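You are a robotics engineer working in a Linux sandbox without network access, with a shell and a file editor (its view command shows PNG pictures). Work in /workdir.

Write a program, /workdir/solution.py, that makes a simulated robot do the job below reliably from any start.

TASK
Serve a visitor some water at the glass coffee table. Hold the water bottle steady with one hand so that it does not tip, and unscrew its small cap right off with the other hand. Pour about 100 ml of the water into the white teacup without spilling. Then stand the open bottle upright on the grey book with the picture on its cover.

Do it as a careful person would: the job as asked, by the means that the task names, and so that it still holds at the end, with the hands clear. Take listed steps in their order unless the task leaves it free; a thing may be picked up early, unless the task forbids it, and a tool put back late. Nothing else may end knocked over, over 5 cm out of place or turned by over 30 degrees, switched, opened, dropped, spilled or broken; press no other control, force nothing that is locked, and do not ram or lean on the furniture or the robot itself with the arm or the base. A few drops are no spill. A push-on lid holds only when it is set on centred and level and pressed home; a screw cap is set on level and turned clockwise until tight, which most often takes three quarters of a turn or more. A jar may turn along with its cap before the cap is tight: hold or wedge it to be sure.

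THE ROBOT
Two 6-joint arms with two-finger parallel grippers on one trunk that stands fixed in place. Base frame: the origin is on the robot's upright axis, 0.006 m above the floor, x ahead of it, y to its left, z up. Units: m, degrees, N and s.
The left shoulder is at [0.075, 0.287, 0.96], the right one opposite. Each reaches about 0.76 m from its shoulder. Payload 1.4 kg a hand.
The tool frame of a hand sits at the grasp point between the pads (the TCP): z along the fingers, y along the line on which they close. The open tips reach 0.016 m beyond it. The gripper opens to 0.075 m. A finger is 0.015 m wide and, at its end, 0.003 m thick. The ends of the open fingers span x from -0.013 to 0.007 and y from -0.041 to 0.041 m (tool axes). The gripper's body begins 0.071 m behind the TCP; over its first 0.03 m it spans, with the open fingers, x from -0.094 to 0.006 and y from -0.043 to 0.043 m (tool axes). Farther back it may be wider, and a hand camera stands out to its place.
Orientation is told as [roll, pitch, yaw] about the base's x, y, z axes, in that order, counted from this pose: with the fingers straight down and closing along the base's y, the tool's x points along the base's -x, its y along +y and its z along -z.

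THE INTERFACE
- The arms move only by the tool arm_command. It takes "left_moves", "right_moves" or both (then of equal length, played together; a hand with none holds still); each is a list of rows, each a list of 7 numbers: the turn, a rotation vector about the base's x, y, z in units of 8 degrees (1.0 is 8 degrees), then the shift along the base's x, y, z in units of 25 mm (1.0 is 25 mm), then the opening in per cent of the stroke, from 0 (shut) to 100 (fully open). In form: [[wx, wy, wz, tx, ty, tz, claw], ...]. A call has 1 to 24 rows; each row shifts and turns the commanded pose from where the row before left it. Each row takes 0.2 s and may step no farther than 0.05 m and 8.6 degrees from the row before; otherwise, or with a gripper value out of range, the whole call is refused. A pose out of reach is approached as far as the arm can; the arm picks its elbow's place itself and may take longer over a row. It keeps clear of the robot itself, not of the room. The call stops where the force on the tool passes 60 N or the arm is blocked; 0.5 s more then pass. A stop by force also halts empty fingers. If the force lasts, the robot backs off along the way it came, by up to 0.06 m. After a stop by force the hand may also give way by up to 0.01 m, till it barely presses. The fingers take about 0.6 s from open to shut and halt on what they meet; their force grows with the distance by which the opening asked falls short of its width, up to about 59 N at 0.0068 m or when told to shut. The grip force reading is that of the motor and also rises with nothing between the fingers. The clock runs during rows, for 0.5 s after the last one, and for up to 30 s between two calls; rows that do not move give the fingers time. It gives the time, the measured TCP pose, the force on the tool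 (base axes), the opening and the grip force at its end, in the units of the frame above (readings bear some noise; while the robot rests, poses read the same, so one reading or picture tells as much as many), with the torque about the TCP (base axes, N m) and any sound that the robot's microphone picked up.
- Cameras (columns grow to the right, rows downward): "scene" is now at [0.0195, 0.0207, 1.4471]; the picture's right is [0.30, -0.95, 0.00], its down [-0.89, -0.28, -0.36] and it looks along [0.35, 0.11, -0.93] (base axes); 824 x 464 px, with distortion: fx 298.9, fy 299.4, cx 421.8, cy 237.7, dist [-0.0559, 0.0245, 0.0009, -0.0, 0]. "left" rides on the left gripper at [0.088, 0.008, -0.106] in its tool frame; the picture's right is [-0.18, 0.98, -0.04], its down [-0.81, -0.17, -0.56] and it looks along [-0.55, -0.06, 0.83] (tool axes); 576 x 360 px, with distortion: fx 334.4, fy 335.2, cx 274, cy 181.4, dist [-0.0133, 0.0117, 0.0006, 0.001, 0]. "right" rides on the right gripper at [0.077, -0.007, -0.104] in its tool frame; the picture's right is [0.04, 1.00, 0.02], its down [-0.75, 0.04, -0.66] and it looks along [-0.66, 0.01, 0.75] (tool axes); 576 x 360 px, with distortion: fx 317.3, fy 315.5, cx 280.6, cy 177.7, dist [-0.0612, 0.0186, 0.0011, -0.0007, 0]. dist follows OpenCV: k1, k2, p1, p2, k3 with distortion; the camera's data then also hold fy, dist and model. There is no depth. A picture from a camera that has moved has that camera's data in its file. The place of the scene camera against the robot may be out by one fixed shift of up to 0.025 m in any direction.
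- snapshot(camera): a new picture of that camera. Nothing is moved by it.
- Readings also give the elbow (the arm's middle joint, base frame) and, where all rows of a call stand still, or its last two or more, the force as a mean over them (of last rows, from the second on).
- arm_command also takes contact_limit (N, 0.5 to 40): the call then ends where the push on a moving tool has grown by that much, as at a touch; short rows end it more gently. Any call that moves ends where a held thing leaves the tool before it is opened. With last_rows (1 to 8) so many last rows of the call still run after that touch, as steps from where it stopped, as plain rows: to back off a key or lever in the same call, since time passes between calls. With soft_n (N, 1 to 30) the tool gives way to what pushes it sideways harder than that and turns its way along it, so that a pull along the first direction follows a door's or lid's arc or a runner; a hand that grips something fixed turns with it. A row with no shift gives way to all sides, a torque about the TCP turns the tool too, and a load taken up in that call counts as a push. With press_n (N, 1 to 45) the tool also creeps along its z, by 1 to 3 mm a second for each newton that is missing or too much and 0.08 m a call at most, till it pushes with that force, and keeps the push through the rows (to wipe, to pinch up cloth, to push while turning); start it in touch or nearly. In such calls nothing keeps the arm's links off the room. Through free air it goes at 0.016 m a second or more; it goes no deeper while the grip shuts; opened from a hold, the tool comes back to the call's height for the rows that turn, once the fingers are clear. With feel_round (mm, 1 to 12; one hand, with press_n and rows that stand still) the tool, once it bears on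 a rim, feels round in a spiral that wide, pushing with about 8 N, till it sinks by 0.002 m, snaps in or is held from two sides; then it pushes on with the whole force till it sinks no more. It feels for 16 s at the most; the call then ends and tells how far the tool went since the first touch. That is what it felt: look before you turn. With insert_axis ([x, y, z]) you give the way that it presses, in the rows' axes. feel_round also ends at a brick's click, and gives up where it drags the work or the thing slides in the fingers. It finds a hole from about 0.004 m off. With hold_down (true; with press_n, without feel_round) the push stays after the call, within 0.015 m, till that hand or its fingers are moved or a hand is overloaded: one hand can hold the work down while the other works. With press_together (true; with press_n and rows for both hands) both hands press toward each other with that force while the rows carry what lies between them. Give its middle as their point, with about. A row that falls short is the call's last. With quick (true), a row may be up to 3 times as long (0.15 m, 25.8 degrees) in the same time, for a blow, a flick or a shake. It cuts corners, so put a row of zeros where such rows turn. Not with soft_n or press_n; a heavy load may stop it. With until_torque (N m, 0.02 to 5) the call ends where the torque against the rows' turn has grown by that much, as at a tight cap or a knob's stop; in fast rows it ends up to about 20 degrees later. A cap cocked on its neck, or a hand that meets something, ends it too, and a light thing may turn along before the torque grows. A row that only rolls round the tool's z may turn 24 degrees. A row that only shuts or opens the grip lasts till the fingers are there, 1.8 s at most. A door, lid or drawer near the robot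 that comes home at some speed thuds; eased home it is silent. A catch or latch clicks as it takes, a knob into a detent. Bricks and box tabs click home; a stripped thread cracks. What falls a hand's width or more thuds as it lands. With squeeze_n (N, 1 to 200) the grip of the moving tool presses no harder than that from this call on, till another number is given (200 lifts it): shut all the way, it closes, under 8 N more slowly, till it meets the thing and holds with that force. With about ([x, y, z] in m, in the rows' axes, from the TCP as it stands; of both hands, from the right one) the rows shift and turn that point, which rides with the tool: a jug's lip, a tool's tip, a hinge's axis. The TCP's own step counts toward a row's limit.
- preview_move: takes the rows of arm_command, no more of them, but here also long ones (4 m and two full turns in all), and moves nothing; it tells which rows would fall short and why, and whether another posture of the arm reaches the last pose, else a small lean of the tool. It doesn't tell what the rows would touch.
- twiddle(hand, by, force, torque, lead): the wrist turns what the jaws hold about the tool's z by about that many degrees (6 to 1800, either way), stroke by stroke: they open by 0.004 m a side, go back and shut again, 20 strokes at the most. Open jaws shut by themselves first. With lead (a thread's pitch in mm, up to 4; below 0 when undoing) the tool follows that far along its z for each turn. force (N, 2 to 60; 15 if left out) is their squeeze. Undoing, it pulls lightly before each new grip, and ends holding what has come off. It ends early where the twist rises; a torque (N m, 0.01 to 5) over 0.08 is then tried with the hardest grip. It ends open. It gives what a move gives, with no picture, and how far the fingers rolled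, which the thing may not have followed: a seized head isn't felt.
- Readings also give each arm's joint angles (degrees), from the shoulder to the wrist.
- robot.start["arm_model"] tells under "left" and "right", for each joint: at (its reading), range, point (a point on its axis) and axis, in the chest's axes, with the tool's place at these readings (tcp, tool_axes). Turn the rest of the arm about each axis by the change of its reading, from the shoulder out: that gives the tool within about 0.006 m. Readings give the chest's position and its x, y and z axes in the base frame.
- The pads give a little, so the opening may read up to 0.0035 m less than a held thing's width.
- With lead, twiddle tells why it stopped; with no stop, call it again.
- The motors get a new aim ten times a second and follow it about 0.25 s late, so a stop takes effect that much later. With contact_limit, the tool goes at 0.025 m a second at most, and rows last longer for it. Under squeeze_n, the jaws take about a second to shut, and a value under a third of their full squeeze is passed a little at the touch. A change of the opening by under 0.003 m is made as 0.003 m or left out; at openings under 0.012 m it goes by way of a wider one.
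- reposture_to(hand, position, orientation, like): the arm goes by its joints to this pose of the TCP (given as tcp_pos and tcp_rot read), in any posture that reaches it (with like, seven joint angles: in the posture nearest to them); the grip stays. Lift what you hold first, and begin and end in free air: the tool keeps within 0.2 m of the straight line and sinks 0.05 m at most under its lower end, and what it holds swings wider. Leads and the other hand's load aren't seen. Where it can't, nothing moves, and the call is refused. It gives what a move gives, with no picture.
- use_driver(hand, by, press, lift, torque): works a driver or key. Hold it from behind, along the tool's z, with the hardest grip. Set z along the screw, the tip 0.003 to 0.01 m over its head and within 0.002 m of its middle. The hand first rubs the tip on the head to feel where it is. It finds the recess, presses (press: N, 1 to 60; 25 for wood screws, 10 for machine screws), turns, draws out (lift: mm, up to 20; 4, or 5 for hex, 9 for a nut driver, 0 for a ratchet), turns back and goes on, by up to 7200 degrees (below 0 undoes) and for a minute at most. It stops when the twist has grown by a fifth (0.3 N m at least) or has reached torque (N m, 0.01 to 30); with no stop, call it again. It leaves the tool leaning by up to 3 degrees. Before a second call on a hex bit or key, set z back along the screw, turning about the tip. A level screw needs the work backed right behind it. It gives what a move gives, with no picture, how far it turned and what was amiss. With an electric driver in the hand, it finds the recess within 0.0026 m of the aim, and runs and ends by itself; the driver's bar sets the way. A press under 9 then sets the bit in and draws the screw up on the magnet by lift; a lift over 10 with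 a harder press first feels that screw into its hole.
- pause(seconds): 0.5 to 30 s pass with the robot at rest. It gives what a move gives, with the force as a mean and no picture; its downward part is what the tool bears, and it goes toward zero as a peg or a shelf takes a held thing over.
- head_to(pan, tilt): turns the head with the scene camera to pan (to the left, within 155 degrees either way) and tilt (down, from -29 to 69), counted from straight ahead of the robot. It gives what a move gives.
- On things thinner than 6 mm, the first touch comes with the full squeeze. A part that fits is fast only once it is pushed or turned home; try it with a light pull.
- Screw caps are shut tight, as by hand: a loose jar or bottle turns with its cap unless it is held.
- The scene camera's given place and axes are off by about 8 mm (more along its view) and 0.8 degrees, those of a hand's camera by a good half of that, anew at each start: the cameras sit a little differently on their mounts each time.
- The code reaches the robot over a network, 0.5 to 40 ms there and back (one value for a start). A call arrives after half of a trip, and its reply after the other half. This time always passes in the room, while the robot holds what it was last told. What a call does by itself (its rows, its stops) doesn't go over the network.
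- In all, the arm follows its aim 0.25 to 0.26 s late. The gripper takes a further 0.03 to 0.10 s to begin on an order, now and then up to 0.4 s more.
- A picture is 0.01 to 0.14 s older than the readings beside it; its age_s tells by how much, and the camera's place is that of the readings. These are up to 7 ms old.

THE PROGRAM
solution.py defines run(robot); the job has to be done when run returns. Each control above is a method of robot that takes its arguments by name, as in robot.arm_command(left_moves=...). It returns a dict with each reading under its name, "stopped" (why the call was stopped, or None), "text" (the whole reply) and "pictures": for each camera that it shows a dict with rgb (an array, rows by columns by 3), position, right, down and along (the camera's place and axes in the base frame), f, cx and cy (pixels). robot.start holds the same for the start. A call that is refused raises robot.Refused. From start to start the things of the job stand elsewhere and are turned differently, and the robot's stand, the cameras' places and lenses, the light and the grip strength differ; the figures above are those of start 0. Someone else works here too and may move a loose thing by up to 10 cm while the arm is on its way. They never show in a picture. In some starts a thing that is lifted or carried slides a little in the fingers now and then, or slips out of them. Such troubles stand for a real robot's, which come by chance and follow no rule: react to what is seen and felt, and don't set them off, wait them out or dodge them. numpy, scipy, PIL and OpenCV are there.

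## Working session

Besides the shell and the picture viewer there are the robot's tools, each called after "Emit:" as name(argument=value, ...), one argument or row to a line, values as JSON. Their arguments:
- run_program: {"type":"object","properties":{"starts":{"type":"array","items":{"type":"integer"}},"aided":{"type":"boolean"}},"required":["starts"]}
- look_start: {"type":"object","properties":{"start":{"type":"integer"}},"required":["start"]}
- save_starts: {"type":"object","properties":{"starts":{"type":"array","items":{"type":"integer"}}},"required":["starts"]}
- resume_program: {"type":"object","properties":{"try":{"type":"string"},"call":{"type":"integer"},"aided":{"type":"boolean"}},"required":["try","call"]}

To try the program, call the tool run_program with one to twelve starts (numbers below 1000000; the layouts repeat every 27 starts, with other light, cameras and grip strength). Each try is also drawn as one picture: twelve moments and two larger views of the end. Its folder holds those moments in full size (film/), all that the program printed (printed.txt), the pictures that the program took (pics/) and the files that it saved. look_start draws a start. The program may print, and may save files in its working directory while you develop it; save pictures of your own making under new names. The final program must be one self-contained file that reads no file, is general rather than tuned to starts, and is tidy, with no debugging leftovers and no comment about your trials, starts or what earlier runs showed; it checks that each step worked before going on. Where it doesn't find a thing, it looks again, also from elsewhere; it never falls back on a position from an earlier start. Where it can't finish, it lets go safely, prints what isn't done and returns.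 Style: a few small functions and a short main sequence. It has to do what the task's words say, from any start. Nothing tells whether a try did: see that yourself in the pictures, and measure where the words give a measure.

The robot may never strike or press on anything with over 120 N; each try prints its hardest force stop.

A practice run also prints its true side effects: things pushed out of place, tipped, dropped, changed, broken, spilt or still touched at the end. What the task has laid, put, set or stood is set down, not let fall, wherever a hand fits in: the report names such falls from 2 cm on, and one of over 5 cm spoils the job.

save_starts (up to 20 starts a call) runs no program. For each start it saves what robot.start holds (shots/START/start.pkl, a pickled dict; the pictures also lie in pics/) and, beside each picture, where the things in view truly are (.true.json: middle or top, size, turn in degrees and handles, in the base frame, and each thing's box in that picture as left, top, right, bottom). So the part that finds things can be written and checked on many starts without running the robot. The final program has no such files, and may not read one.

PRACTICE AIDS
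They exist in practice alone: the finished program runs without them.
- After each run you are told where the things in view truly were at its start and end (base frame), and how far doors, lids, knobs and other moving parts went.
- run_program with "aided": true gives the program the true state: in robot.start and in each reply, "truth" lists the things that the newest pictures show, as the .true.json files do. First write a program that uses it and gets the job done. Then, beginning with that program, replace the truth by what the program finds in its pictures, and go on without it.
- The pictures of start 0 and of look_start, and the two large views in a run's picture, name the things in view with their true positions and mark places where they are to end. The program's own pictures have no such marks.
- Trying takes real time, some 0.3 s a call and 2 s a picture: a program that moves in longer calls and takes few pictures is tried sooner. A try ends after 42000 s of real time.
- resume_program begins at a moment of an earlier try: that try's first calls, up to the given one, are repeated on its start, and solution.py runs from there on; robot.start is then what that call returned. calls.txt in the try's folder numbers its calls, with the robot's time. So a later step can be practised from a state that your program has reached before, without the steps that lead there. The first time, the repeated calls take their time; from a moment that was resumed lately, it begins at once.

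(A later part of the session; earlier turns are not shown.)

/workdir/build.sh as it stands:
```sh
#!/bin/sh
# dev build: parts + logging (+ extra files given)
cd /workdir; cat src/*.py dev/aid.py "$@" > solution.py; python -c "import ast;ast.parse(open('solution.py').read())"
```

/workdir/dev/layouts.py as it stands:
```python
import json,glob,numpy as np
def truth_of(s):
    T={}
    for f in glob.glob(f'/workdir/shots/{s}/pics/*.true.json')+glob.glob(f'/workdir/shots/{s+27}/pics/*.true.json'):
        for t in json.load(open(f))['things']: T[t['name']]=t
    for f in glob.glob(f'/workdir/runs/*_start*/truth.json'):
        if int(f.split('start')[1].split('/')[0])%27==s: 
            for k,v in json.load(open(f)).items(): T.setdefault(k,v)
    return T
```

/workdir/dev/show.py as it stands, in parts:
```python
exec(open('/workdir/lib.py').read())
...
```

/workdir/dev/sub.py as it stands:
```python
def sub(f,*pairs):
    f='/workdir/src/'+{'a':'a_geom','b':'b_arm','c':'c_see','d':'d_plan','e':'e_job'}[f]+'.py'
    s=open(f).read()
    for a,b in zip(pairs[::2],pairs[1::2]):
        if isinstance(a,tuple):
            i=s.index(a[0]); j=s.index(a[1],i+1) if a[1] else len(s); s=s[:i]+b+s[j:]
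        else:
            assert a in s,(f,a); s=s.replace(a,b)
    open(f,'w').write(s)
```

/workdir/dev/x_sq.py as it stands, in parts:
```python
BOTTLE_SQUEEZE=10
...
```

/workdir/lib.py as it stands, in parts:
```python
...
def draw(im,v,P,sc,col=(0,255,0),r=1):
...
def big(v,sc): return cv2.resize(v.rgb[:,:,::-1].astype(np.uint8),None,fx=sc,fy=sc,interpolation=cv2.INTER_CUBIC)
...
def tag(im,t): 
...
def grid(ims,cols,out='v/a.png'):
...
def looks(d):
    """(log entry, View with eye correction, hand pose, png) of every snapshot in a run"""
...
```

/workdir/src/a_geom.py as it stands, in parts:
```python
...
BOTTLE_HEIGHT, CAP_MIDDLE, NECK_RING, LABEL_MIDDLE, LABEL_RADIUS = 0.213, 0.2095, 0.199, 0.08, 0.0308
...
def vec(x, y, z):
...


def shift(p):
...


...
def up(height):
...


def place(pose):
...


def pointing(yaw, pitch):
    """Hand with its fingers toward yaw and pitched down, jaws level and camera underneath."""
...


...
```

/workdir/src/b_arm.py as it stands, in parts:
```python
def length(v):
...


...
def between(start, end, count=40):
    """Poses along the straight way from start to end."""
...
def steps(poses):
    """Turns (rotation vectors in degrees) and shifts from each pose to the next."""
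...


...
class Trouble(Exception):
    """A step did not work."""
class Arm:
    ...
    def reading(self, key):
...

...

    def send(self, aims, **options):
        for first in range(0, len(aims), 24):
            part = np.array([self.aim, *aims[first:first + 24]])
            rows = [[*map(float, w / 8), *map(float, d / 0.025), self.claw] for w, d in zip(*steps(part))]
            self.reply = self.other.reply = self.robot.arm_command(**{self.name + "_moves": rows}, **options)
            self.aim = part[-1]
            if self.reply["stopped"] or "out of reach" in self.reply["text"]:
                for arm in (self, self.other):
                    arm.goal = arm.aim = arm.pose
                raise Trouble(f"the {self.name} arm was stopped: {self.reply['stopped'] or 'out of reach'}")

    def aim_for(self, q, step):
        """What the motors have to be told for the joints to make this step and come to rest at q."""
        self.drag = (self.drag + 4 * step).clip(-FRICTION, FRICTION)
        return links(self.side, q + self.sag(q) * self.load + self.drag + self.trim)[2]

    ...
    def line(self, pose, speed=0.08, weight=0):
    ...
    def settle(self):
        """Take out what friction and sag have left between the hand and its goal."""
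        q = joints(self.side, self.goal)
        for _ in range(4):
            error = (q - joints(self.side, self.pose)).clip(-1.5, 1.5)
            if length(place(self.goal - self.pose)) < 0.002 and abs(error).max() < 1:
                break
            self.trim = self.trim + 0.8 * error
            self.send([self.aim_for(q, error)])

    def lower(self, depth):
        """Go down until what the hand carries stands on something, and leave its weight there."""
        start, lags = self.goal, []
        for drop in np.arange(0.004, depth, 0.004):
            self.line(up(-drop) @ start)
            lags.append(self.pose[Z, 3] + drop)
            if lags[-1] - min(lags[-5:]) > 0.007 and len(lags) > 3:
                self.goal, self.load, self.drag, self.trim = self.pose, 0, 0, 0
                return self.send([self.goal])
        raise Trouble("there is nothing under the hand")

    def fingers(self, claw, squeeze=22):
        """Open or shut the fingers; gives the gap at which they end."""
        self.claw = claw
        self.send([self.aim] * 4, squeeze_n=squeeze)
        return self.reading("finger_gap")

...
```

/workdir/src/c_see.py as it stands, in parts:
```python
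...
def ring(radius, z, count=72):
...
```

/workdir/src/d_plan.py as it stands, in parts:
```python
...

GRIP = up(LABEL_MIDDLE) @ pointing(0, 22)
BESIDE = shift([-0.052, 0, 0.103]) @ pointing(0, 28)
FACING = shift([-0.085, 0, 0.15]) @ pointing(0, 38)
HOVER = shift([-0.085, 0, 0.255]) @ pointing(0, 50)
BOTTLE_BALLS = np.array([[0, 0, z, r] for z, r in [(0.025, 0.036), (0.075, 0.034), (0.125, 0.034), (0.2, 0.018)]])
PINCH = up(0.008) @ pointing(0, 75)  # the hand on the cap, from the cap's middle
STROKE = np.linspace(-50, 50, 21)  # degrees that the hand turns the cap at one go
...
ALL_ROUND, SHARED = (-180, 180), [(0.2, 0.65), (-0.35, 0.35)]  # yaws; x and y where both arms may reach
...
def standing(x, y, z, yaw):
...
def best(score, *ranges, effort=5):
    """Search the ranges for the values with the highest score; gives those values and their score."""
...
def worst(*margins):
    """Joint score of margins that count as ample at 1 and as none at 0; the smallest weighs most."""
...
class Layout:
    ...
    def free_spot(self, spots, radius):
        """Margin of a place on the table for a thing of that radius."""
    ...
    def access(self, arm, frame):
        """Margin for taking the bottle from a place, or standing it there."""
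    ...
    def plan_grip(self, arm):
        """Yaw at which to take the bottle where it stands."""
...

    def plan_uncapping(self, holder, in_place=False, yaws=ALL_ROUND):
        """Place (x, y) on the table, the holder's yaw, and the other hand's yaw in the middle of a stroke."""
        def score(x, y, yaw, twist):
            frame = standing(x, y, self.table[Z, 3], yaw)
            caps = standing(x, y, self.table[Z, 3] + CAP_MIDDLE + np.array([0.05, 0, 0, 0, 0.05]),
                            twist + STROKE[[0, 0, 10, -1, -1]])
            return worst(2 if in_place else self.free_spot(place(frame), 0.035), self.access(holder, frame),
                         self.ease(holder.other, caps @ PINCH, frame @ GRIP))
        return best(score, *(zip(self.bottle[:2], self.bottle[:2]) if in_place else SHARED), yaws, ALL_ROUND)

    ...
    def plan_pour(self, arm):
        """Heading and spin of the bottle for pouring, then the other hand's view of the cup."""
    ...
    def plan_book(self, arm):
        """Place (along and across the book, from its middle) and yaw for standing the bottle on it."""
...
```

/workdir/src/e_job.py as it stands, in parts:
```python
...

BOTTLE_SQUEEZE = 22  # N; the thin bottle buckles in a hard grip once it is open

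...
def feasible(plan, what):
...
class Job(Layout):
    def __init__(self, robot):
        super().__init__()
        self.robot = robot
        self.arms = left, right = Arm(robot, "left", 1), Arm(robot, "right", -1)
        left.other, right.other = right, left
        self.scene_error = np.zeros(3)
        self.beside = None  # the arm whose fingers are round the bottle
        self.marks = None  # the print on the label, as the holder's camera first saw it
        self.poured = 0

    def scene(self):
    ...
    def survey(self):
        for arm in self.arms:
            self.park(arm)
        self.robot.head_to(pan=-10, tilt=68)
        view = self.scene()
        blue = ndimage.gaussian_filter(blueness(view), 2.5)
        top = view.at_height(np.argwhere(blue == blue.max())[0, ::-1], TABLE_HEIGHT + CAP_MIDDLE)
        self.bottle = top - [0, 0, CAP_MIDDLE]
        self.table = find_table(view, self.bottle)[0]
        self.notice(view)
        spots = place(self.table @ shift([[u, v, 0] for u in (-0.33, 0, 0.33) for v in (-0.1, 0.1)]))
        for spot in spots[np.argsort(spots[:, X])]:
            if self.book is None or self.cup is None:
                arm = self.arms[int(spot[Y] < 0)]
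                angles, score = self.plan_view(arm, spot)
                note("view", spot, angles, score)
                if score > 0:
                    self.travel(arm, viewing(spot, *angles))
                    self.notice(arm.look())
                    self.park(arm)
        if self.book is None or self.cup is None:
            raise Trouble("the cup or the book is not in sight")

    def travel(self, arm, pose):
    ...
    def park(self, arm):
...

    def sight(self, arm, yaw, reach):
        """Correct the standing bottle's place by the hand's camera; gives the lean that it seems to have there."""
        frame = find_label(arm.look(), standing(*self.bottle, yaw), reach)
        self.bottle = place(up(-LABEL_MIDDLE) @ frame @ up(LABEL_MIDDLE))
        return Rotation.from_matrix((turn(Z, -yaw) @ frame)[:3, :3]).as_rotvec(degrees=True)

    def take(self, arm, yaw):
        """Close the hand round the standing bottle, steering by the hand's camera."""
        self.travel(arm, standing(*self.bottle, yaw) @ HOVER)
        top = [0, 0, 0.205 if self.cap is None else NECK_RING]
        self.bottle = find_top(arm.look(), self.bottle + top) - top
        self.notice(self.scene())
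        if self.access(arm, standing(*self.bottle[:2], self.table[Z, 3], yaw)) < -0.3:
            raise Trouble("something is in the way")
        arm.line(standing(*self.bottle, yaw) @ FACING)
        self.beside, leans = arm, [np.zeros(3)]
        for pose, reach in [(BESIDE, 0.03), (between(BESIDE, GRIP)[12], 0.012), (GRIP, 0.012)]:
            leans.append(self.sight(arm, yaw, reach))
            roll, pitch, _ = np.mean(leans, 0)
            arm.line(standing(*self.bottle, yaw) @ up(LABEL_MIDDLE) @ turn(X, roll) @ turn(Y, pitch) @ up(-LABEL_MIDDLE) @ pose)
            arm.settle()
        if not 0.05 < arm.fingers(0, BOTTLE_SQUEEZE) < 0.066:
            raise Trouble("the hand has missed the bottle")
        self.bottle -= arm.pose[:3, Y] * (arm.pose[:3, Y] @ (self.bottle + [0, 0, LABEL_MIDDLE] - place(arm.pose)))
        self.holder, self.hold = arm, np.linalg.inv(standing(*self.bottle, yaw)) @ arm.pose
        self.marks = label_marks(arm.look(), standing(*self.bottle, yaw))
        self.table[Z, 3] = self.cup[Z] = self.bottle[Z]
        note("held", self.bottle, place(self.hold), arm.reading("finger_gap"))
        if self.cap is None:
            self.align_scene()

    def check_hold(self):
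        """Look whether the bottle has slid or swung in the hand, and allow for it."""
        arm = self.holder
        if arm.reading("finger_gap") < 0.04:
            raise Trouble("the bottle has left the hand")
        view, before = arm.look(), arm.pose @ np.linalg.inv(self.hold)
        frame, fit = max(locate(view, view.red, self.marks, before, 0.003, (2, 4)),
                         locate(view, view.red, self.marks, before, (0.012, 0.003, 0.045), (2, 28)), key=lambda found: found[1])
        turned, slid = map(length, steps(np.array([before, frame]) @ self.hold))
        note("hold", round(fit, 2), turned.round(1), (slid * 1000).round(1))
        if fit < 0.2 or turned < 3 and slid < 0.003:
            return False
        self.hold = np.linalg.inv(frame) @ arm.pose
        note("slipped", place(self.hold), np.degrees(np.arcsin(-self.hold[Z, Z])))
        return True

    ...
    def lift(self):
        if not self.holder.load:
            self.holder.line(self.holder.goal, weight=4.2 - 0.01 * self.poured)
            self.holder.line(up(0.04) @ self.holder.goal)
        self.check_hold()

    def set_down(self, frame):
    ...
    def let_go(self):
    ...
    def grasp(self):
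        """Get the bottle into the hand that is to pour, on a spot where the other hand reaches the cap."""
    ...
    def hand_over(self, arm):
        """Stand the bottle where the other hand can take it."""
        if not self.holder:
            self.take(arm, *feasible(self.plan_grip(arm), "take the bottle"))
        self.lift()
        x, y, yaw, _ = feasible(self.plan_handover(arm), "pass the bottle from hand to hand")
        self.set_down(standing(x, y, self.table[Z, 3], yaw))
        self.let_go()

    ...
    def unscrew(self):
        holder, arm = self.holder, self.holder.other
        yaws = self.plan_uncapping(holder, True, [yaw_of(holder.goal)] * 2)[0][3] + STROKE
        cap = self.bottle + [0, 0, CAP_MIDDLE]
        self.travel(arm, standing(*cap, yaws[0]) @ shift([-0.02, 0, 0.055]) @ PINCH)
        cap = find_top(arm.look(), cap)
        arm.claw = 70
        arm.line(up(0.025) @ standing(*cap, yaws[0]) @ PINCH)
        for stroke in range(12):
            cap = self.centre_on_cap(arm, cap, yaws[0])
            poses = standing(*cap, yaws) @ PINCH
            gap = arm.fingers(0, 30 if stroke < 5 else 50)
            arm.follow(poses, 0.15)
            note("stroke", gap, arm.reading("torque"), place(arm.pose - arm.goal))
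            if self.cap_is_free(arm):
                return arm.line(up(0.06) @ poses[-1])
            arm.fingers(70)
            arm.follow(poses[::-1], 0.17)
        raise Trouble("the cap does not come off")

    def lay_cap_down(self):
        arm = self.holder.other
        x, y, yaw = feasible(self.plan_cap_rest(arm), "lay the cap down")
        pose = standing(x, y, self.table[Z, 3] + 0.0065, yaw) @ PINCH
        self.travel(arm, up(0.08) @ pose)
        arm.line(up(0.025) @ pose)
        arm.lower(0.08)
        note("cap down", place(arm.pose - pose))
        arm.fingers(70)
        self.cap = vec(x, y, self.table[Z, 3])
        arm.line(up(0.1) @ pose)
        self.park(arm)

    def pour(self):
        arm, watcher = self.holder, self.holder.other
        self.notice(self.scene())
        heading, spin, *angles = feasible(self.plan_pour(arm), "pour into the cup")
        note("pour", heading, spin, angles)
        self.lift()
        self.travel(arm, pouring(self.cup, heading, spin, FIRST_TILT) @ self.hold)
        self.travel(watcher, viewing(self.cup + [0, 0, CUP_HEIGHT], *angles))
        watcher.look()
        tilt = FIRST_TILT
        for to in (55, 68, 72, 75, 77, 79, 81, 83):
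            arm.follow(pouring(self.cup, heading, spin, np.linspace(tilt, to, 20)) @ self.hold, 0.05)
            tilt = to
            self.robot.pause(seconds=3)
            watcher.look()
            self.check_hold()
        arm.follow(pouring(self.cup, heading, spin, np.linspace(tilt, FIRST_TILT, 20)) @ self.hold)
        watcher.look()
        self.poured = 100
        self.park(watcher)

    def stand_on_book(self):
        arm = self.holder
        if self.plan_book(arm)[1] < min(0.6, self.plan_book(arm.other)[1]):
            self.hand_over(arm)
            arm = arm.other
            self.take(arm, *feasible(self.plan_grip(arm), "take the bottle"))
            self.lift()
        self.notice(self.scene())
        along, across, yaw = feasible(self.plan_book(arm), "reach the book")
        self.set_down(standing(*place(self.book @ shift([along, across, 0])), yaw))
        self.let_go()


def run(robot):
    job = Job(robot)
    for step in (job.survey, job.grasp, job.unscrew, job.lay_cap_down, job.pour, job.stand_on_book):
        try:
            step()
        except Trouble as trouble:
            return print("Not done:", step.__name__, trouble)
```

```bash
cd /workdir && cat > /tmp/v.py <<'EOF'
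exec(open('lib.py').read())
def note(*a): pass
ims=[]
for d in ('runs/021_start4','runs/021_start9'):
    E=[e for e in looks(d) if 'take' in e['stack'] and e['kw']['camera']!='scene'][-2:]
    for e in E:
        im=big(e['view'],0.7); b=e['world']['bottle']
        for z in (0.0625,0.111,0.21): draw(im,e['view'],b+ring(0.031 if z<0.2 else 0.015,z,20),0.7)
        ims.append(tag(im[::-1,::-1],e['png'][9:]))
for e in [e for e in looks('runs/021_start12') if 'unscrew' in e['stack']][1:6]:
    ims.append(tag(big(e['view'],0.7)[::-1,::-1],e['png'][9:]))
grid(ims,3)
EOF
python /tmp/v.py; python dev/show.py runs/021_start1 27 39 | cut -c1-150; python dev/show.py runs/021_start12 46 76 | cut -c1-170
```

```text
27 travel/follow/send t58.9 l err[20 4 5] dq[ 0.6 -2.6 0.3 2.8 7.6 4. ] gap0.0614 B[0.459, 0.057, 0.514] t5 y112
28 travel/follow/send t60.0 l err[1 1 2] dq[-0. -0.4 0.5 -0.4 0.1 -0.3] gap0.0614 B[0.442, 0.052, 0.512] t2 y105
29 set_down/check_hold/look t B[0.442, 0.052, 0.512] t2 y105
30 line/follow/send t62.5 l err[ 17 -12 26] dq[-0.1 -1.6 -0.5 -3.6 -2.3 0.7] gap0.0612 B[0.46, 0.039, 0.511] t2 y102
31 set_down/settle/send t63.8 l err[ 15 -13 25] dq[ 0.2 -1.2 -0.4 -4.8 -1.9 0.9] gap0.0612 B[0.459, 0.039, 0.512] t2 y102
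32 set_down/settle/send t64.5 l err[ 14 -10 25] dq[ 0. -1.  0.3 -6. -1.5 0.7] gap0.0612 B[0.458, 0.04, 0.512] t3 y102
33 set_down/settle/send t65.3 l err[ 14 -10 24] dq[ 0. -1.  0.2 -5.7 -1.6 0.5] gap0.0612 B[0.458, 0.04, 0.512] t3 y102
34 set_down/settle/send t66.0 l err[ 14 -10 24] dq[ 0.1 -0.6 -0. -6.2 -1.4 0.5] gap0.0612 B[0.458, 0.04, 0.512] t2 y102
35 line/follow/send t67.4 l err[ 17 -12 27] dq[ 0.1 -0.6 -0.6 -6.4 -1.7 0.9] gap0.0612 B[0.461, 0.038, 0.511] t2 y102
36 line/follow/send t68.5 l err[ 20 -13 30] dq[ 0.1 -0.8 -0.8 -6.8 -1.6 1. ] gap0.0612 B[0.464, 0.038, 0.511] t1 y101
37 line/follow/send t69.7 l err[ 25 -15 34] dq[ 0. -1. -1.3 -6.9 -1.8 0.7] gap0.0612 B[0.469, 0.036, 0.511] t1 y101
38 line/follow/send t70.8 l err[ 28 -16 37] dq[-0. -1.2 -1.4 -7.4 -1.8 0.8] gap0.0612 B[0.473, 0.035, 0.511] t1 y101
46 unscrew/look t B[0.469, 0.017, 0.524] t5 y166 L0.627 y166
47 line/follow/send t84.4 r err[0 1 1] dq[ 0.1 -0.4 0.5 -0.3 0.1 0. ] gap0.053 B[0.469, 0.017, 0.524] t5 y166 L0.627 y166
48 unscrew/centre_on_cap/look t B[0.469, 0.017, 0.524] t5 y166 L0.627 y166
49 line/follow/send t86.0 r err[-1 0 4] dq[ 0.1 -0.3 -0.3 1.  0.1 -0.1] gap0.053 B[0.469, 0.017, 0.524] t5 y166 L0.627 y166
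50 centre_on_cap/settle/send t86.7 r err[-1 0 3] dq[ 0.1 -0.2 -0.4 1.1 -0.1 -0.2] gap0.0528 B[0.469, 0.017, 0.524] t5 y166 L0.627 y166
51 centre_on_cap/settle/send t87.4 r err[-1 0 3] dq[-0.1 -0.2 -0.3 0.9 -0.2 0.1] gap0.053 B[0.469, 0.018, 0.524] t5 y166 L0.627 y166
52 centre_on_cap/settle/send t88.1 r err[-1 1 3] dq[ 0.1 -0. -0.8 1.1 -0.2 -0.1] gap0.053 B[0.47, 0.018, 0.524] t5 y166 L0.627 y166
53 centre_on_cap/settle/send t88.9 r err[0 0 3] dq[-0. -0. -0.7 1. -0.3 -0.1] gap0.0528 B[0.47, 0.018, 0.524] t5 y166 L0.627 y166
54 unscrew/centre_on_cap/look t B[0.47, 0.018, 0.524] t5 y166 L0.627 y166
55 line/follow/send t90.1 r err[1 3 2] dq[ 0.1 -0. -0.5 0.3 -0.4 -0.1] gap0.0528 B[0.47, 0.019, 0.524] t5 y166 L0.627 y166
56 centre_on_cap/settle/send t90.8 r err[2 1 1] dq[-0.1 -0.6 0.9 -0.9 -0.3 0.1] gap0.053 B[0.47, 0.019, 0.524] t5 y166 L0.627 y166
57 centre_on_cap/settle/send t91.5 r err[1 0 1] dq[-0.2 -0.1 0. -0.2 -0.3 -0.1] gap0.0528 B[0.47, 0.019, 0.524] t5 y166 L0.627 y166
58 unscrew/fingers/send t93.8 r err[ 7 3 -1] dq[ 0.1 0.3 -0.2 -2.  1.  0.1] gap0.0298 B[0.47, 0.019, 0.524] t5 y166 L0.627 y167
59 unscrew/follow/send t98.2 r err[-8 3 0] dq[-0.1 0.5 -1.  1.7 -2.7 0.7] gap0.0298 B[0.472, 0.015, 0.523] t2 y165 L0.627 y-94
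60 line/follow/send t99.5 r err[-10  1 -14] dq[-0.  1.4 0.5 -0.9 -2.4 0.4] gap0.0298 B[0.471, 0.013, 0.523] t2 y165 L0.628 y-94
61 line/follow/send t100.8 r err[-9 2 0] dq[-0.  0.5 -1.1 2. -2.4 0.4] gap0.0298 B[0.471, 0.014, 0.523] t2 y165 L0.627 y-94
62 unscrew/fingers/send t102.3 r err[-2 1 0] dq[-0.1 1. -2.1 1.6 -0.9 0.1] gap0.0528 B[0.471, 0.014, 0.523] t3 y165 L0.628 y-88
63 unscrew/follow/send t106.2 r err[-13 -10 -4] dq[ 0.  0.6 -0.5 3.5 -0.2 -0.7] gap0.0528 B[0.475, 0.02, 0.523] t4 y167 L0.628 y-87
64 unscrew/centre_on_cap/look t B[0.475, 0.02, 0.523] t4 y167 L0.628 y-87
65 line/follow/send t107.5 r err[-18 -14 -4] dq[-0.1 0.3 0.1 4.8 -0.2 -0.7] gap0.0528 B[0.476, 0.022, 0.523] t4 y167 L0.628 y-86
66 centre_on_cap/settle/send t108.2 r err[-15 -11 -3] dq[ 0.2 0.2 0.2 3.8 0.3 -0.3] gap0.0528 B[0.477, 0.023, 0.523] t4 y167 L0.628 y-86
67 centre_on_cap/settle/send t108.9 r err[-11 -11 -2] dq[-0.1 -0.  0.4 3.1 0.3 0. ] gap0.0528 B[0.477, 0.024, 0.523] t4 y168 L0.628 y-86
68 centre_on_cap/settle/send t109.6 r err[-11 -9 -2] dq[ 0.1 0.5 -0.6 3.4 0.2 0. ] gap0.0528 B[0.478, 0.025, 0.523] t4 y168 L0.628 y-86
69 centre_on_cap/settle/send t110.3 r err[-9 -9 -3] dq[-0.1 0.3 -0.2 2.8 0.3 0.1] gap0.0528 B[0.478, 0.025, 0.523] t4 y168 L0.628 y-86
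70 unscrew/centre_on_cap/look t B[0.478, 0.025, 0.523] t4 y168 L0.628 y-86
71 line/follow/send t111.5 r err[-11 -11 -5] dq[-0.1 1.2 -1.5 4.  0.2 -0.3] gap0.0528 B[0.479, 0.027, 0.523] t4 y168 L0.628 y-86
72 centre_on_cap/settle/send t112.3 r err[-11 -11 -5] dq[-0.1 -0.5 2.2 1.4 0.2 -0.1] gap0.0526 B[0.479, 0.027, 0.523] t4 y168 L0.628 y-86
73 centre_on_cap/settle/send t113.1 r err[-9 -9 -5] dq[-0.1 0.1 0.7 1.7 0.2 -0.1] gap0.0526 B[0.481, 0.029, 0.523] t4 y168 L0.628 y-85
74 centre_on_cap/settle/send t113.8 r err[-7 -7 -4] dq[-0.1 0.8 -0.8 2.1 0.1 -0.1] gap0.0526 B[0.482, 0.03, 0.523] t4 y169 L0.628 y-85
75 centre_on_cap/settle/send t114.5 r err[-5 -6 -4] dq[-0.1 -0.3 1.5 0.4 0.1 -0.1] gap0.0524 B[0.482, 0.031, 0.523] t4 y169 L0.628 y-85
76 unscrew/centre_on_cap/look t B[0.482, 0.031, 0.523] t4 y169 L0.628 y-85
```

View /workdir/v/a.png

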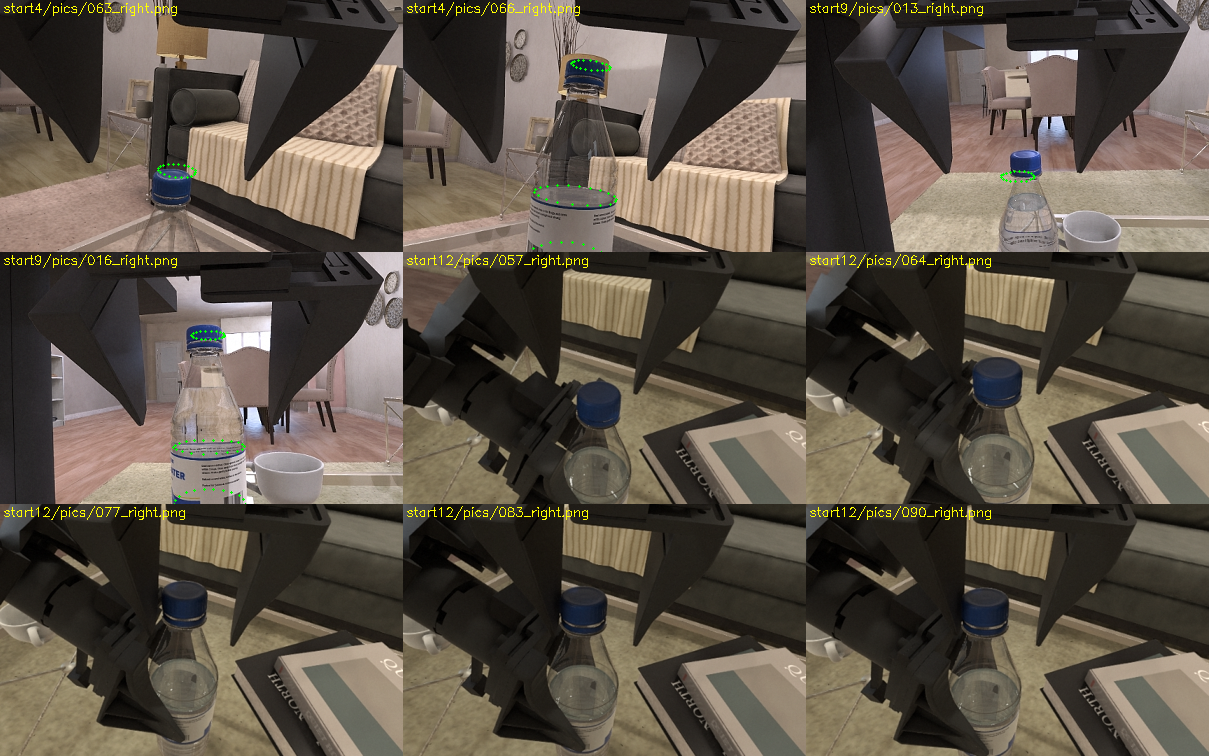

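```bash
cd /workdir && tail -6 runs/021_start1/notes.txt; python dev/show.py runs/021_start1 21 27 | cut -c1-150; grep -n "hold\|slip" runs/021_start7/notes.txt | tr '\n' ';'; cat > /tmp/v.py <<'EOF'
exec(open('lib.py').read())
ims=[]
for d in ('runs/021_start1','runs/021_start7'):
    for e in [e for e in looks(d) if e['kw']['camera']!='scene' and 0.055<e['gap']<0.066][:3]:
        ims.append(tag(big(e['view'],0.7)[::-1,::-1],e['png'][9:]))
grid(ims,3)
EOF
python /tmp/v.py
```

```text
13 label fit 0.59 [-5.   0.7 -1.6] [0.7 2.2]
16 label fit 0.65 [1.  2.9 1.6] [ 1.1 -0.4]
19 label fit 0.62 [ 0.5 -0.2 -0.1] [ 0.4 -0.1]
22 held [0.4354 0.1248 0.4044] [-0.0003 -0.      0.0801] 0.0626
26 hold 0.16 [2.4] [11.5]
29 hold 0.17 [10.2] [13.9]
21 take/fingers/send t47.0 l err[ 0 -1 0] dq[ 0.2 0.1 -0.2 0.1 0.3 0.1] gap0.0626 B[0.442, 0.13, 0.511] t0 y-155
22 grasp/take/look t B[0.442, 0.13, 0.511] t0 y-155
23 take/align_scene/scene t B[0.442, 0.13, 0.511] t0 y-155
24 line/follow/send t50.4 l err[1 1 1] dq[-0.  0.1 -0.1 -0.4 0.4 -0.3] gap0.0626 B[0.443, 0.131, 0.511] t0 y-155
25 line/follow/send t51.9 l err[ 8 -2 9] dq[-0.1 -0.4 -0.3 -1.7 1.5 -0.2] gap0.0621 B[0.444, 0.125, 0.511] t0 y-160
26 lift/check_hold/look t B[0.444, 0.125, 0.511] t0 y-160
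27 travel/follow/send t58.9 l err[20 4 5] dq[ 0.6 -2.6 0.3 2.8 7.6 4. ] gap0.0614 B[0.459, 0.057, 0.514] t5 y112
10:28 hold 0.53 [2.5] [8.1];11:28 slipped [0.0011 0.0016 0.0877] 17.4936;12:30 hold 0.57 [1.6] [1.];13:43 hold 0.56 [1.3] [1.];31:103 hold 0.55 [1.6] [1.8];32:111 hold 0.62 [0.8] [3.];33:115 hold 0.6 [3.3] [2.7];34:115 slipped [0.0035 0.0007 0.0886] 14.3549;35:119 hold 0.59 [0.3] [0.3];36:123 hold 0.59 [0.6] [0.6];37:127 hold 0.59 [2.5] [4.3];38:127 slipped [0.0005 0.001  0.0856] 16.8758;39:131 hold 0.61 [0.] [0.8];40:135 hold 0.62 [0.] [0.4];41:139 hold 0.62 [0.2] [0.4];44:147 hold 0.57 [0.1] [0.4];45:157 hold 0.57 [1.7] [2.2];
```

View /workdir/v/a.png

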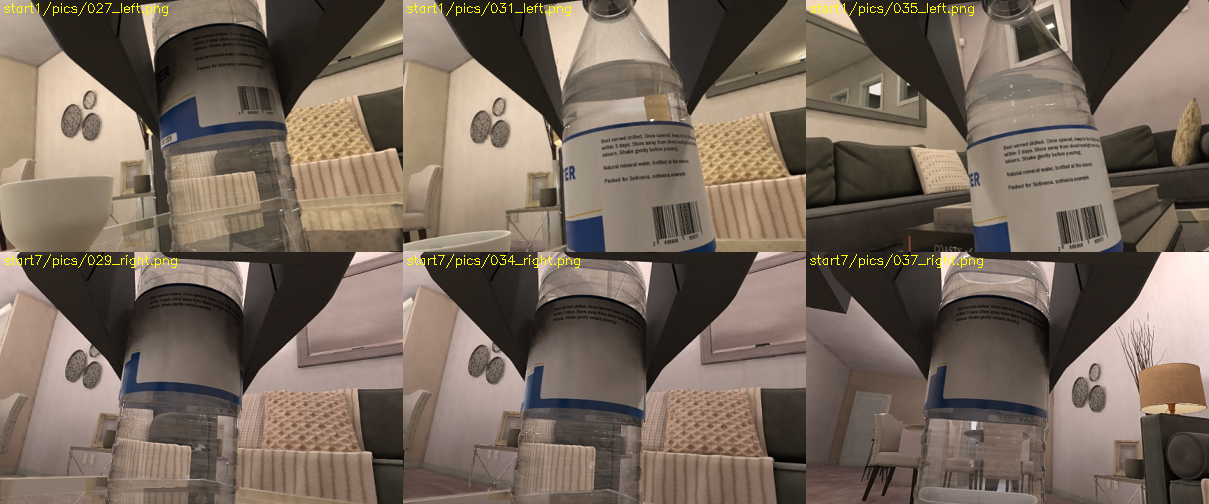

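```bash
cd /workdir && cat > /tmp/ed.py <<'EOF'
exec(open('dev/sub.py').read())
sub('b',('    def send','    def aim_for'),'''    def send(self, aims, **options):
        rows = []
        for turned, shifted in zip(*steps(np.array([self.aim, *aims]))):
            parts = int(max(length(turned) / 8.4, length(shifted) / 0.048)) + 1
            rows += [[*map(float, np.r_[turned / 8, shifted / 0.025] / parts), self.claw]] * parts
        self.aim = aims[-1]
        for first in range(0, len(rows), 24):
            moves = {self.name + "_moves": rows[first:first + 24]}
            self.reply = self.other.reply = self.robot.arm_command(**moves, **options)
            if self.reply["stopped"] or "out of reach" in self.reply["text"]:
                for arm in (self, self.other):
                    arm.goal = arm.aim = arm.pose
                raise Trouble(f"the {self.name} arm was stopped: {self.reply['stopped'] or 'out of reach'}")

''','self.trim = self.trim + 0.8 * error','self.trim = (self.trim + 0.8 * error).clip(-2.5, 2.5)',
'return self.send([self.goal])','return self.send(between(self.aim, self.goal, 5)[1:])',
'squeeze=22','squeeze=25')
sub('d','''GRIP = up(LABEL_MIDDLE) @ pointing(0, 22)
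BESIDE = shift([-0.052, 0, 0.103]) @ pointing(0, 28)
FACING = shift([-0.085, 0, 0.15]) @ pointing(0, 38)''','''GRIP = up(0.073) @ pointing(0, 22)
BESIDE = shift([-0.052, 0, 0.096]) @ pointing(0, 28)
FACING = shift([-0.085, 0, 0.125]) @ pointing(0, 40)''','PINCH = up(0.008)','PINCH = up(0.011)')
sub('e','''BOTTLE_SQUEEZE = 22  # N; the thin bottle buckles in a hard grip once it is open''',
'''BOTTLE_CLAW = 72  # per cent; fingers that shut no farther than this cannot buckle the thin bottle''',
'if not 0.05 < arm.fingers(0, BOTTLE_SQUEEZE) < 0.066:','if not 0.0551 < arm.fingers(BOTTLE_CLAW) < 0.066:',
'note("held", self.bottle, place(self.hold), arm.reading("finger_gap"))','note("held", self.bottle, place(self.hold), arm.reading("finger_gap"), arm.reading("grasp_force"))',
'''        if arm.reading("finger_gap") < 0.04:
            raise Trouble("the bottle has left the hand")
''','',
'''        if fit < 0.2 or turned < 3 and slid < 0.003:
''','''        if fit < 0.25:
            raise Trouble("the bottle has slipped in the hand")
        if turned < 3 and slid < 0.003:
''','''            self.holder.line(up(0.04) @ self.holder.goal)
        self.check_hold()
''','''            self.holder.line(up(0.04) @ self.holder.goal, 0.04)
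        self.check_hold()
        if length(place(self.hold - GRIP)) > 0.018:
            raise Trouble("the bottle has slid too far in the hand")
''',
('def run(robot)',None),'''def run(robot):
    job = Job(robot)
    to_do = {"opening the bottle": job.open_bottle, "pouring the water": job.pour,
             "standing the bottle on the book": job.stand_on_book}
    for _ in range(8):
        try:
            for name, step in list(to_do.items()):
                step()
                del to_do[name]
            return print("Done.")
        except (Trouble, robot.Refused) as trouble:
            print(f"Trouble while {name}: {trouble}")
            note("TROUBLE", name, str(trouble))
            job.clear_away()
    print("Not done:", ", ".join(to_do))
''',
'''        self.set_down(standing(*place(self.book @ shift([along, across, 0])), yaw))
        self.let_go()
''','''        self.set_down(standing(*place(self.book @ shift([along, across, 0])), yaw))
        self.let_go()

    def free_other_hand(self):
        arm = self.holder.other
        if self.cap_in_hand:
            self.lay_cap_down()
        if arm.claw < 100:
            arm.fingers(70)
            arm.line(up(0.05) @ arm.goal)
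        self.park(arm)

    def put_down(self):
        """Stand the bottle on the nearest free spot, however it now hangs in the hand."""
        arm = self.holder
        if arm.load and arm.reading("finger_gap") > 0.0551:
            x, y, yaw = self.plan_rest(arm)[0]
            above = standing(x, y, self.table[Z, 3] + 0.07, yaw) @ self.hold
            if length(place(above - arm.goal)[:2]) > 0.02:
                arm.line(up(0.03) @ arm.goal)
                self.travel(arm, above)
            arm.lower(0.15)
        self.bottle[:2], arm.goal, arm.load = place(arm.pose)[:2], arm.pose, 0

    def clear_away(self):
        """Put down what the hands hold, and take both arms out of the way."""
        actions = [self.free_other_hand, self.put_down] * bool(self.holder) + [self.let_go] * bool(self.beside)
        for action in actions + [self.park_both]:
            try:
                action()
            except (Trouble, self.robot.Refused) as trouble:
                print("Trouble while clearing away:", trouble)
''',
'''        for arm in self.arms:
            self.park(arm)
        self.robot.head_to''','''        self.park_both()
        self.robot.head_to''',
'''    def sight(self''','''    def park_both(self):
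        for arm in self.arms:
            self.park(arm)

    def sight(self''',
'''                return arm.line(up(0.06) @ poses[-1])''','''                self.cap_in_hand = True
                return arm.line(up(0.06) @ poses[-1])''',
'''        self.cap = vec(x, y, self.table[Z, 3])
''','''        self.cap, self.cap_in_hand = vec(x, y, self.table[Z, 3]), False
''',
'''        self.poured = 0
''','''        self.cap_in_hand, self.poured = False, 0
''',
'''    def pour(self):
''','''    def open_bottle(self):
        if self.cap is None:
            self.survey()
            self.grasp()
            self.unscrew()
            self.lay_cap_down()

    def pass_to(self, arm):
        """Get the bottle into this hand, by way of the other one if need be."""
        if self.holder is not arm:
            if self.holder or self.plan_grip(arm)[1] < min(0.5, self.plan_grip(arm.other)[1]):
                self.hand_over(arm.other)
            self.take(arm, *feasible(self.plan_grip(arm), "take the bottle"))

    def pour(self):
        if not self.holder:
            self.survey()
            self.pass_to(max(self.arms, key=lambda arm: min(self.plan_pour(arm)[1], 0.8) + 0.3 * (self.plan_grip(arm)[1] > 0.5)))
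''',
'''        arm = self.holder
        if self.plan_book(arm)[1] < min(0.6, self.plan_book(arm.other)[1]):
            self.hand_over(arm)
            arm = arm.other
            self.take(arm, *feasible(self.plan_grip(arm), "take the bottle"))
            self.lift()
''','''        if not self.holder:
            self.survey()
        arm = max(self.arms, key=lambda arm: min(self.plan_book(arm)[1], 0.6) + 0.01 * (arm is self.holder))
        self.pass_to(arm)
        self.lift()
''','(55, 68, 72, 75, 77, 79, 81, 83)','(55, 68, 72, 74, 76, 78, 80)')
sub('d','''    def plan_uncapping(''','''    def plan_rest(self, arm):
        """Place (x, y) and yaw for standing the carried bottle on the table, as near as may be."""
        def score(x, y, yaw):
            frame = standing(x, y, self.table[Z, 3], yaw)
            way = length(place(frame @ self.hold - arm.goal)[:, 0, :2])
            return np.minimum(worst(self.free_spot(place(frame), 0.01), self.access(arm, frame)), 0.2) - way
        return best(score, (0.1, 0.75), (-0.7, 0.7), ALL_ROUND)

    def plan_uncapping(''')
EOF
python /tmp/ed.py; ./build.sh
```

```text
(no output)
```

Emit:
run_program(
  starts=[1,3,4,9,12,16],
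  aided=true,
)

```text
start 1: the program ran to its end; ended at 711 s after 357 calls; force stops 0; side effects: none; picture: runs/024_start1/film.png
truly, at the start (base frame, m): water bottle middle [0.441, 0.131, 0.511], turned -155.0 degrees; teacup middle [0.47, 0.307, 0.435], turned 80.0 degrees; grey design book middle [0.522, -0.213, 0.458], turned 159.0 degrees; lid middle [0.441, 0.131, 0.614], turned -155.0 degrees; grey design book cover middle [0.521, -0.215, 0.469], turned to -0.0 degrees (shut 0.0, open 175.0)
truly, at the end (base frame, m): water bottle middle [0.438, 0.059, 0.511], turned 102.0 degrees; teacup middle [0.47, 0.307, 0.435], turned 80.0 degrees; grey design book middle [0.522, -0.213, 0.458], turned 159.0 degrees
truly, parts that move: grey design book cover turns from 0 (shut) to 175 (open) degrees: -0 at the start, -0 to -0 on the way, -0 at the end; black photo book cover turns from 0 (shut) to 175 (open) degrees: -0 at the start, -0 to -0 on the way, -0 at the end
Trouble while opening the bottle: the bottle has slid too far in the hand
Trouble while opening the bottle: the right arm was stopped: stopped in row 9 (right hand): the held thing left the tool; the commanded pose is now the measured one
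Trouble while opening the bottle: the right arm cannot reach that far
Trouble while opening the bottle: the right arm cannot reach that far
Trouble while opening the bottle: the right arm cannot reach that far
Trouble while opening the bottle: the right arm cannot reach that far
Trouble while opening the bottle: the right arm cannot reach that far
Trouble while opening the bottle: the right arm cannot reach that far
Not done: opening the bottle, pouring the water, standing the bottle on the book

start 3: the program ran to its end; ended at 292 s after 163 calls; force stops 0; side effects: none; picture: runs/024_start3/film.png
truly, at the start (base frame, m): water bottle middle [0.595, 0.195, 0.524], turned -115.0 degrees; teacup middle [0.483, 0.408, 0.449], turned 130.0 degrees; grey design book middle [0.612, -0.087, 0.468], turned 30.0 degrees; lid middle [0.595, 0.195, 0.628], turned -115.0 degrees
truly, at the end (base frame, m): water bottle middle [0.578, -0.089, 0.586], turned -140.0 degrees; teacup middle [0.483, 0.408, 0.449], turned 130.0 degrees; grey design book middle [0.612, -0.087, 0.468], turned 30.0 degrees
truly, parts that move: grey design book cover turns from 0 (shut) to 175 (open) degrees: -0 at the start, -0 to -0 on the way, -0 at the end; black photo book cover turns from 0 (shut) to 175 (open) degrees: -0 at the start, -0 to -0 on the way, -0 at the end
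Done.

start 4: the program ran to its end; ended at 430 s after 253 calls; force stops 0; side effects: none; picture: runs/024_start4/film.png
truly, at the start (base frame, m): water bottle middle [0.589, 0.15, 0.51], turned -160.0 degrees; teacup middle [0.369, 0.141, 0.435], turned 52.0 degrees; grey design book middle [0.5, -0.33, 0.455], turned -161.0 degrees; lid middle [0.589, 0.15, 0.614], turned -160.0 degrees
truly, at the end (base frame, m): water bottle middle [0.504, -0.33, 0.574], turned 133.0 degrees; teacup middle [0.369, 0.141, 0.435], turned 52.0 degrees; grey design book middle [0.5, -0.33, 0.455], turned -161.0 degrees
truly, parts that move: black photo book cover turns from 0 (shut) to 175 (open) degrees: -0 at the start, -0 to -0 on the way, -0 at the end; grey design book cover turns from 0 (shut) to 175 (open) degrees: -0 at the start, -0 to -0 on the way, -0 at the end
Trouble while opening the bottle: the right arm cannot reach that far
Done.

start 9: the program ran to its end; ended at 555 s after 278 calls; force stops 0; side effects: none; picture: runs/024_start9/film.png
truly, at the start (base frame, m): water bottle middle [0.331, -0.068, 0.513], turned -72.0 degrees; teacup middle [0.403, 0.06, 0.438], turned 172.0 degrees; grey design book middle [0.547, -0.454, 0.457], turned -102.0 degrees; lid middle [0.331, -0.068, 0.617], turned -72.0 degrees; grey design book cover middle [0.549, -0.454, 0.467], turned to -0.0 degrees (shut 0.0, open 175.0); black photo book cover middle [0.554, -0.441, 0.444], turned to -0.0 degrees (shut 0.0, open 175.0); black photo book middle [0.556, -0.442, 0.426], turned 74.0 degrees; glass coffee table middle [0.533, -0.245, 0.205], turned -87.0 degrees
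truly, at the end (base frame, m): water bottle middle [0.44, -0.067, 0.513], turned -87.0 degrees; teacup middle [0.403, 0.06, 0.438], turned 172.0 degrees; grey design book middle [0.547, -0.454, 0.457], turned -102.0 degrees
truly, parts that move: grey design book cover turns from 0 (shut) to 175 (open) degrees: -0 at the start, -0 to -0 on the way, -0 at the end; black photo book cover turns from 0 (shut) to 175 (open) degrees: -0 at the start, -0 to -0 on the way, -0 at the end
Trouble while opening the bottle: the bottle has slipped in the hand
Trouble while opening the bottle: the hand has missed the bottle
Trouble while opening the bottle: the left arm cannot reach that far
Trouble while opening the bottle: the left arm cannot reach that far
Trouble while pouring the water: the bottle has slid too far in the hand
Trouble while pouring the water: the top of the bottle is not where it was
Trouble while pouring the water: the top of the bottle is not where it was
Trouble while pouring the water: the top of the bottle is not where it was
Not done: pouring the water, standing the bottle on the book

start 12: the program ran to its end; ended at 361 s after 214 calls; force stops 0; side effects: none; picture: runs/024_start12/film.png
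truly, at the start (base frame, m): water bottle middle [0.551, 0.058, 0.522], turned -132.0 degrees; teacup middle [0.531, 0.326, 0.447], turned -125.0 degrees; grey design book middle [0.565, -0.228, 0.467], turned -145.0 degrees; lid middle [0.551, 0.058, 0.626], turned -132.0 degrees; grey design book cover middle [0.566, -0.229, 0.477], turned to -0.0 degrees (shut 0.0, open 175.0)
truly, at the end (base frame, m): water bottle middle [0.558, -0.234, 0.585], turned 109.0 degrees; teacup middle [0.531, 0.326, 0.447], turned -125.0 degrees; grey design book middle [0.565, -0.228, 0.467], turned -145.0 degrees
truly, parts that move: grey design book cover turns from 0 (shut) to 175 (open) degrees: -0 at the start, -0 to -0 on the way, -0 at the end; black photo book cover turns from 0 (shut) to 175 (open) degrees: -0 at the start, -0 to -0 on the way, -0 at the end
Done.

start 16: the program ran to its end; ended at 391 s after 232 calls; force stops 0; side effects: none; picture: runs/024_start16/film.png
truly, at the start (base frame, m): water bottle middle [0.488, -0.051, 0.51], turned 112.0 degrees; teacup middle [0.418, 0.175, 0.435], turned 170.0 degrees; grey design book middle [0.648, -0.377, 0.458], turned -33.0 degrees; lid middle [0.488, -0.051, 0.614], turned 112.0 degrees
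truly, at the end (base frame, m): water bottle middle [0.659, -0.389, 0.577], turned 32.0 degrees; teacup middle [0.418, 0.175, 0.435], turned 170.0 degrees; grey design book middle [0.648, -0.377, 0.458], turned -33.0 degrees
truly, parts that move: grey design book cover turns from 0 (shut) to 175 (open) degrees: -0 at the start, -0 to -0 on the way, -0 at the end; black photo book cover turns from 0 (shut) to 175 (open) degrees: -0 at the start, -0 to -0 on the way, -0 at the end
Done.
```

```bash
cd /workdir && for s in 1 9; do echo "== $s"; grep -v "label fit\| book \| cup " runs/024_start$s/notes.txt | cut -c1-120 | head -48; done; grep -h held runs/024_start{3,4,12,16}/notes.txt
```

```text
== 1
21 held [0.4373 0.1272 0.4046] [0.0005 0.0001 0.0733] 0.0619 21.3
25 hold 0.31 [5.4] [48.2]
25 slipped [ 0.0045 -0.0009  0.1213] 16.5089
25 TROUBLE opening the bottle the bottle has slid too far in the hand
58 held [0.4462 0.1206 0.4046] [0.0006 0.0002 0.0728] 0.0612 21.2
62 hold 0.76 [0.3] [0.5]
65 hold 0.57 [3.8] [2.8]
65 slipped [-0.0011 -0.002   0.0734] 26.2596
76 hold 0.57 [0.6] [0.8]
76 set down [0.4501 0.0418 0.4097] [ 0.0115 -0.0065  0.0052] 2.4968
81 cap fit 0.9413 [0.4525 0.0632 0.6132] [ 0.0068 -0.0016 -0.0063]
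83 cap fit 0.8701 [0.4617 0.0602 0.6165] [ 0.007  -0.0015 -0.0046]
87 cap fit 0.9205 [0.4636 0.0621 0.6209] [ 0.0051 -0.0011 -0.0039]
94 stroke 0.0315 [-0.17 -0.62 -0.16] [ 0.0021 -0.0064 -0.0079]
95 pull 0.0012 0.06
99 cap fit 0.8433 [0.469  0.0528 0.6189] [ 0.0086 -0.0026 -0.0078]
105 cap fit 0.9273 [0.4677 0.0533 0.6218] [ 0.0061 -0.0017 -0.0057]
111 cap fit 0.9218 [0.4678 0.0521 0.6192] [ 0.0074 -0.002  -0.0072]
118 !! stopped in row 9 (right hand): the held thing left the tool; the commanded pose is now the measured one ['stopped
118 TROUBLE opening the bottle the right arm was stopped: stopped in row 9 (right hand): the held thing left the tool; t
150 held [0.4389 0.0503 0.4068] [0.0003 0.0003 0.0721] 0.0603 22.8
151 scene error [ 0.0074 -0.0109  0.    ]
156 cap fit 0.9449 [0.4515 0.0795 0.6148] [ 0.0056  0.0006 -0.0042]
156 TROUBLE opening the bottle the right arm cannot reach that far
187 held [0.4377 0.0538 0.4056] [0.0008 0.0002 0.074 ] 0.0603 22.3
188 scene error [-0.001   0.0021  0.    ]
193 cap fit 0.9444 [0.452  0.0805 0.6152] [ 0.0047  0.0004 -0.0034]
193 TROUBLE opening the bottle the right arm cannot reach that far
223 held [0.4388 0.0538 0.4062] [0.0006 0.0002 0.0739] 0.0603 22.7
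224 scene error [ 0.0005 -0.0004  0.    ]
229 cap fit 0.9437 [0.4544 0.0811 0.6151] [ 0.0052  0.0002 -0.0039]
229 TROUBLE opening the bottle the right arm cannot reach that far
261 held [0.4389 0.0544 0.4057] [0.0003 0.0002 0.0728] 0.0603 22.1
262 scene error [-0.0006 -0.0001  0.    ]
267 cap fit 0.9448 [0.4539 0.0811 0.6152] [ 0.0049  0.0002 -0.0035]
267 TROUBLE opening the bottle the right arm cannot reach that far
300 held [0.439  0.0561 0.4055] [0.0012 0.0002 0.0735] 0.0605 22.4
301 scene error [0.0008 0.0014 0.    ]
306 cap fit 0.9446 [0.4544 0.0809 0.6152] [ 0.0063 -0.     -0.0052]
306 TROUBLE opening the bottle the right arm cannot reach that far
338 held [0.4371 0.0561 0.4049] [-0.0013  0.0001  0.0721] 0.0614 20.9
339 scene error [-0.0004 -0.0004  0.    ]
344 cap fit 0.9432 [0.4519 0.0821 0.6148] [ 0.0054  0.0003 -0.0044]
344 TROUBLE opening the bottle the right arm cannot reach that far
== 9
20 held [ 0.3243 -0.0688  0.4181] [ 0.0002 -0.0002  0.0708] 0.0553 11.0
21 scene error [-0.0015  0.0182  0.    ]
24 hold 0.83 [0.2] [0.4]
26 hold 0.19 [25.5] [35.8]
26 TROUBLE opening the bottle the bottle has slipped in the hand
53 TROUBLE opening the bottle the hand has missed the bottle
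80 held [ 0.4246 -0.0727  0.4203] [-0.0007 -0.0001  0.0727] 0.0552 15.6
81 scene error [0.0009 0.0024 0.    ]
86 cap fit 0.9346 [ 0.4353 -0.0823  0.6247] [-0.0018 -0.0038 -0.0048]
88 cap fit 0.9343 [ 0.4416 -0.0815  0.6237] [-0.0012 -0.0026 -0.0025]
88 TROUBLE opening the bottle the left arm cannot reach that far
119 held [ 0.4254 -0.0751  0.4195] [-0.001  -0.0001  0.0723] 0.0554 16.4
120 scene error [ 0.0001 -0.0008  0.    ]
125 cap fit 0.9312 [ 0.4304 -0.084   0.6239] [-0.0011 -0.0036 -0.0041]
130 cap fit 0.9404 [ 0.4361 -0.0818  0.624 ] [-0.0007 -0.0025 -0.0022]
133 cap fit 0.9385 [ 0.4407 -0.0799  0.6244] [-0.0006 -0.0018 -0.0016]
136 stroke 0.031 [-0.4   0.05 -0.12] [-0.0022 -0.0086  0.0007]
137 pull 0.0016 0.0554
141 cap fit 0.9242 [ 0.4397 -0.0895  0.6244] [-0.0016 -0.0054 -0.0039]
141 TROUBLE opening the bottle the left arm cannot reach that far
172 held [ 0.4252 -0.0712  0.4196] [ 0.0008 -0.      0.0734] 0.0554 14.3
173 scene error [-0.0003  0.0012  0.    ]
178 cap fit 0.9359 [ 0.4312 -0.0809  0.6253] [-0.0013 -0.0033 -0.0035]
183 cap fit 0.9302 [ 0.4377 -0.0801  0.6273] [-0.0007 -0.0023 -0.0021]
186 cap fit 0.9334 [ 0.4402 -0.0781  0.6262] [-0.0007 -0.0019 -0.0018]
193 stroke 0.0307 [-0.35  0.14 -0.1 ] [-0.0021 -0.0082  0.0032]
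194 pull 0.0014 0.0554
198 cap fit 0.9221 [ 0.4388 -0.0842  0.6265] [-0.0016 -0.0038 -0.0028]
200 cap fit 0.9271 [ 0.4419 -0.0832  0.6267] [-0.001  -0.0026 -0.0025]
207 stroke 0.031 [ 0.01  0.09 -0.07] [ 0.0002  0.     -0.0013]
208 pull 0.009 0.0554
209 pull 0.023 0.0554
225 cap down [ 0.0048 -0.0015 -0.013 ]
230 pour 118.9726 -20.2451 [-55.5976  51.4023   0.3656 -82.7018]
233 hold 0.38 [1.4] [38.4]
233 slipped [0.002  0.0024 0.1117] 21.6718
233 TROUBLE pouring the water the bottle has slid too far in the hand
255 TROUBLE pouring the water the top of the bottle is not where it was
265 TROUBLE pouring the water the top of the bottle is not where it was
275 TROUBLE pouring the water the top of the bottle is not where it was
22 held [0.5949 0.1966 0.4143] [0.0003 0.0001 0.0728] 0.0554 14.4
22 held [0.584  0.148  0.4158] [-0.0007 -0.0001  0.0705] 0.0602 20.4
85 held [0.4967 0.0246 0.4107] [-0.0005 -0.0003  0.0737] 0.0605 20.6
132 held [0.4835 0.0358 0.4015] [-0.0009 -0.0002  0.0722] 0.0602 20.0
20 held [0.5541 0.0498 0.4395] [ 0.0018 -0.0002  0.0745] 0.0572 22.1
183 held [0.4809 0.0682 0.4133] [0.0001 0.0001 0.0728] 0.0576 21.4
22 held [ 0.4876 -0.043   0.401 ] [-0.0002  0.0003  0.0718] 0.0603 21.2
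62 held [ 0.4564 -0.0059  0.4068] [-0.0002 -0.0002  0.0732] 0.061 22.8
204 held [0.4797 0.0147 0.4029] [-0.0005  0.0003  0.0718] 0.0598 21.6
```

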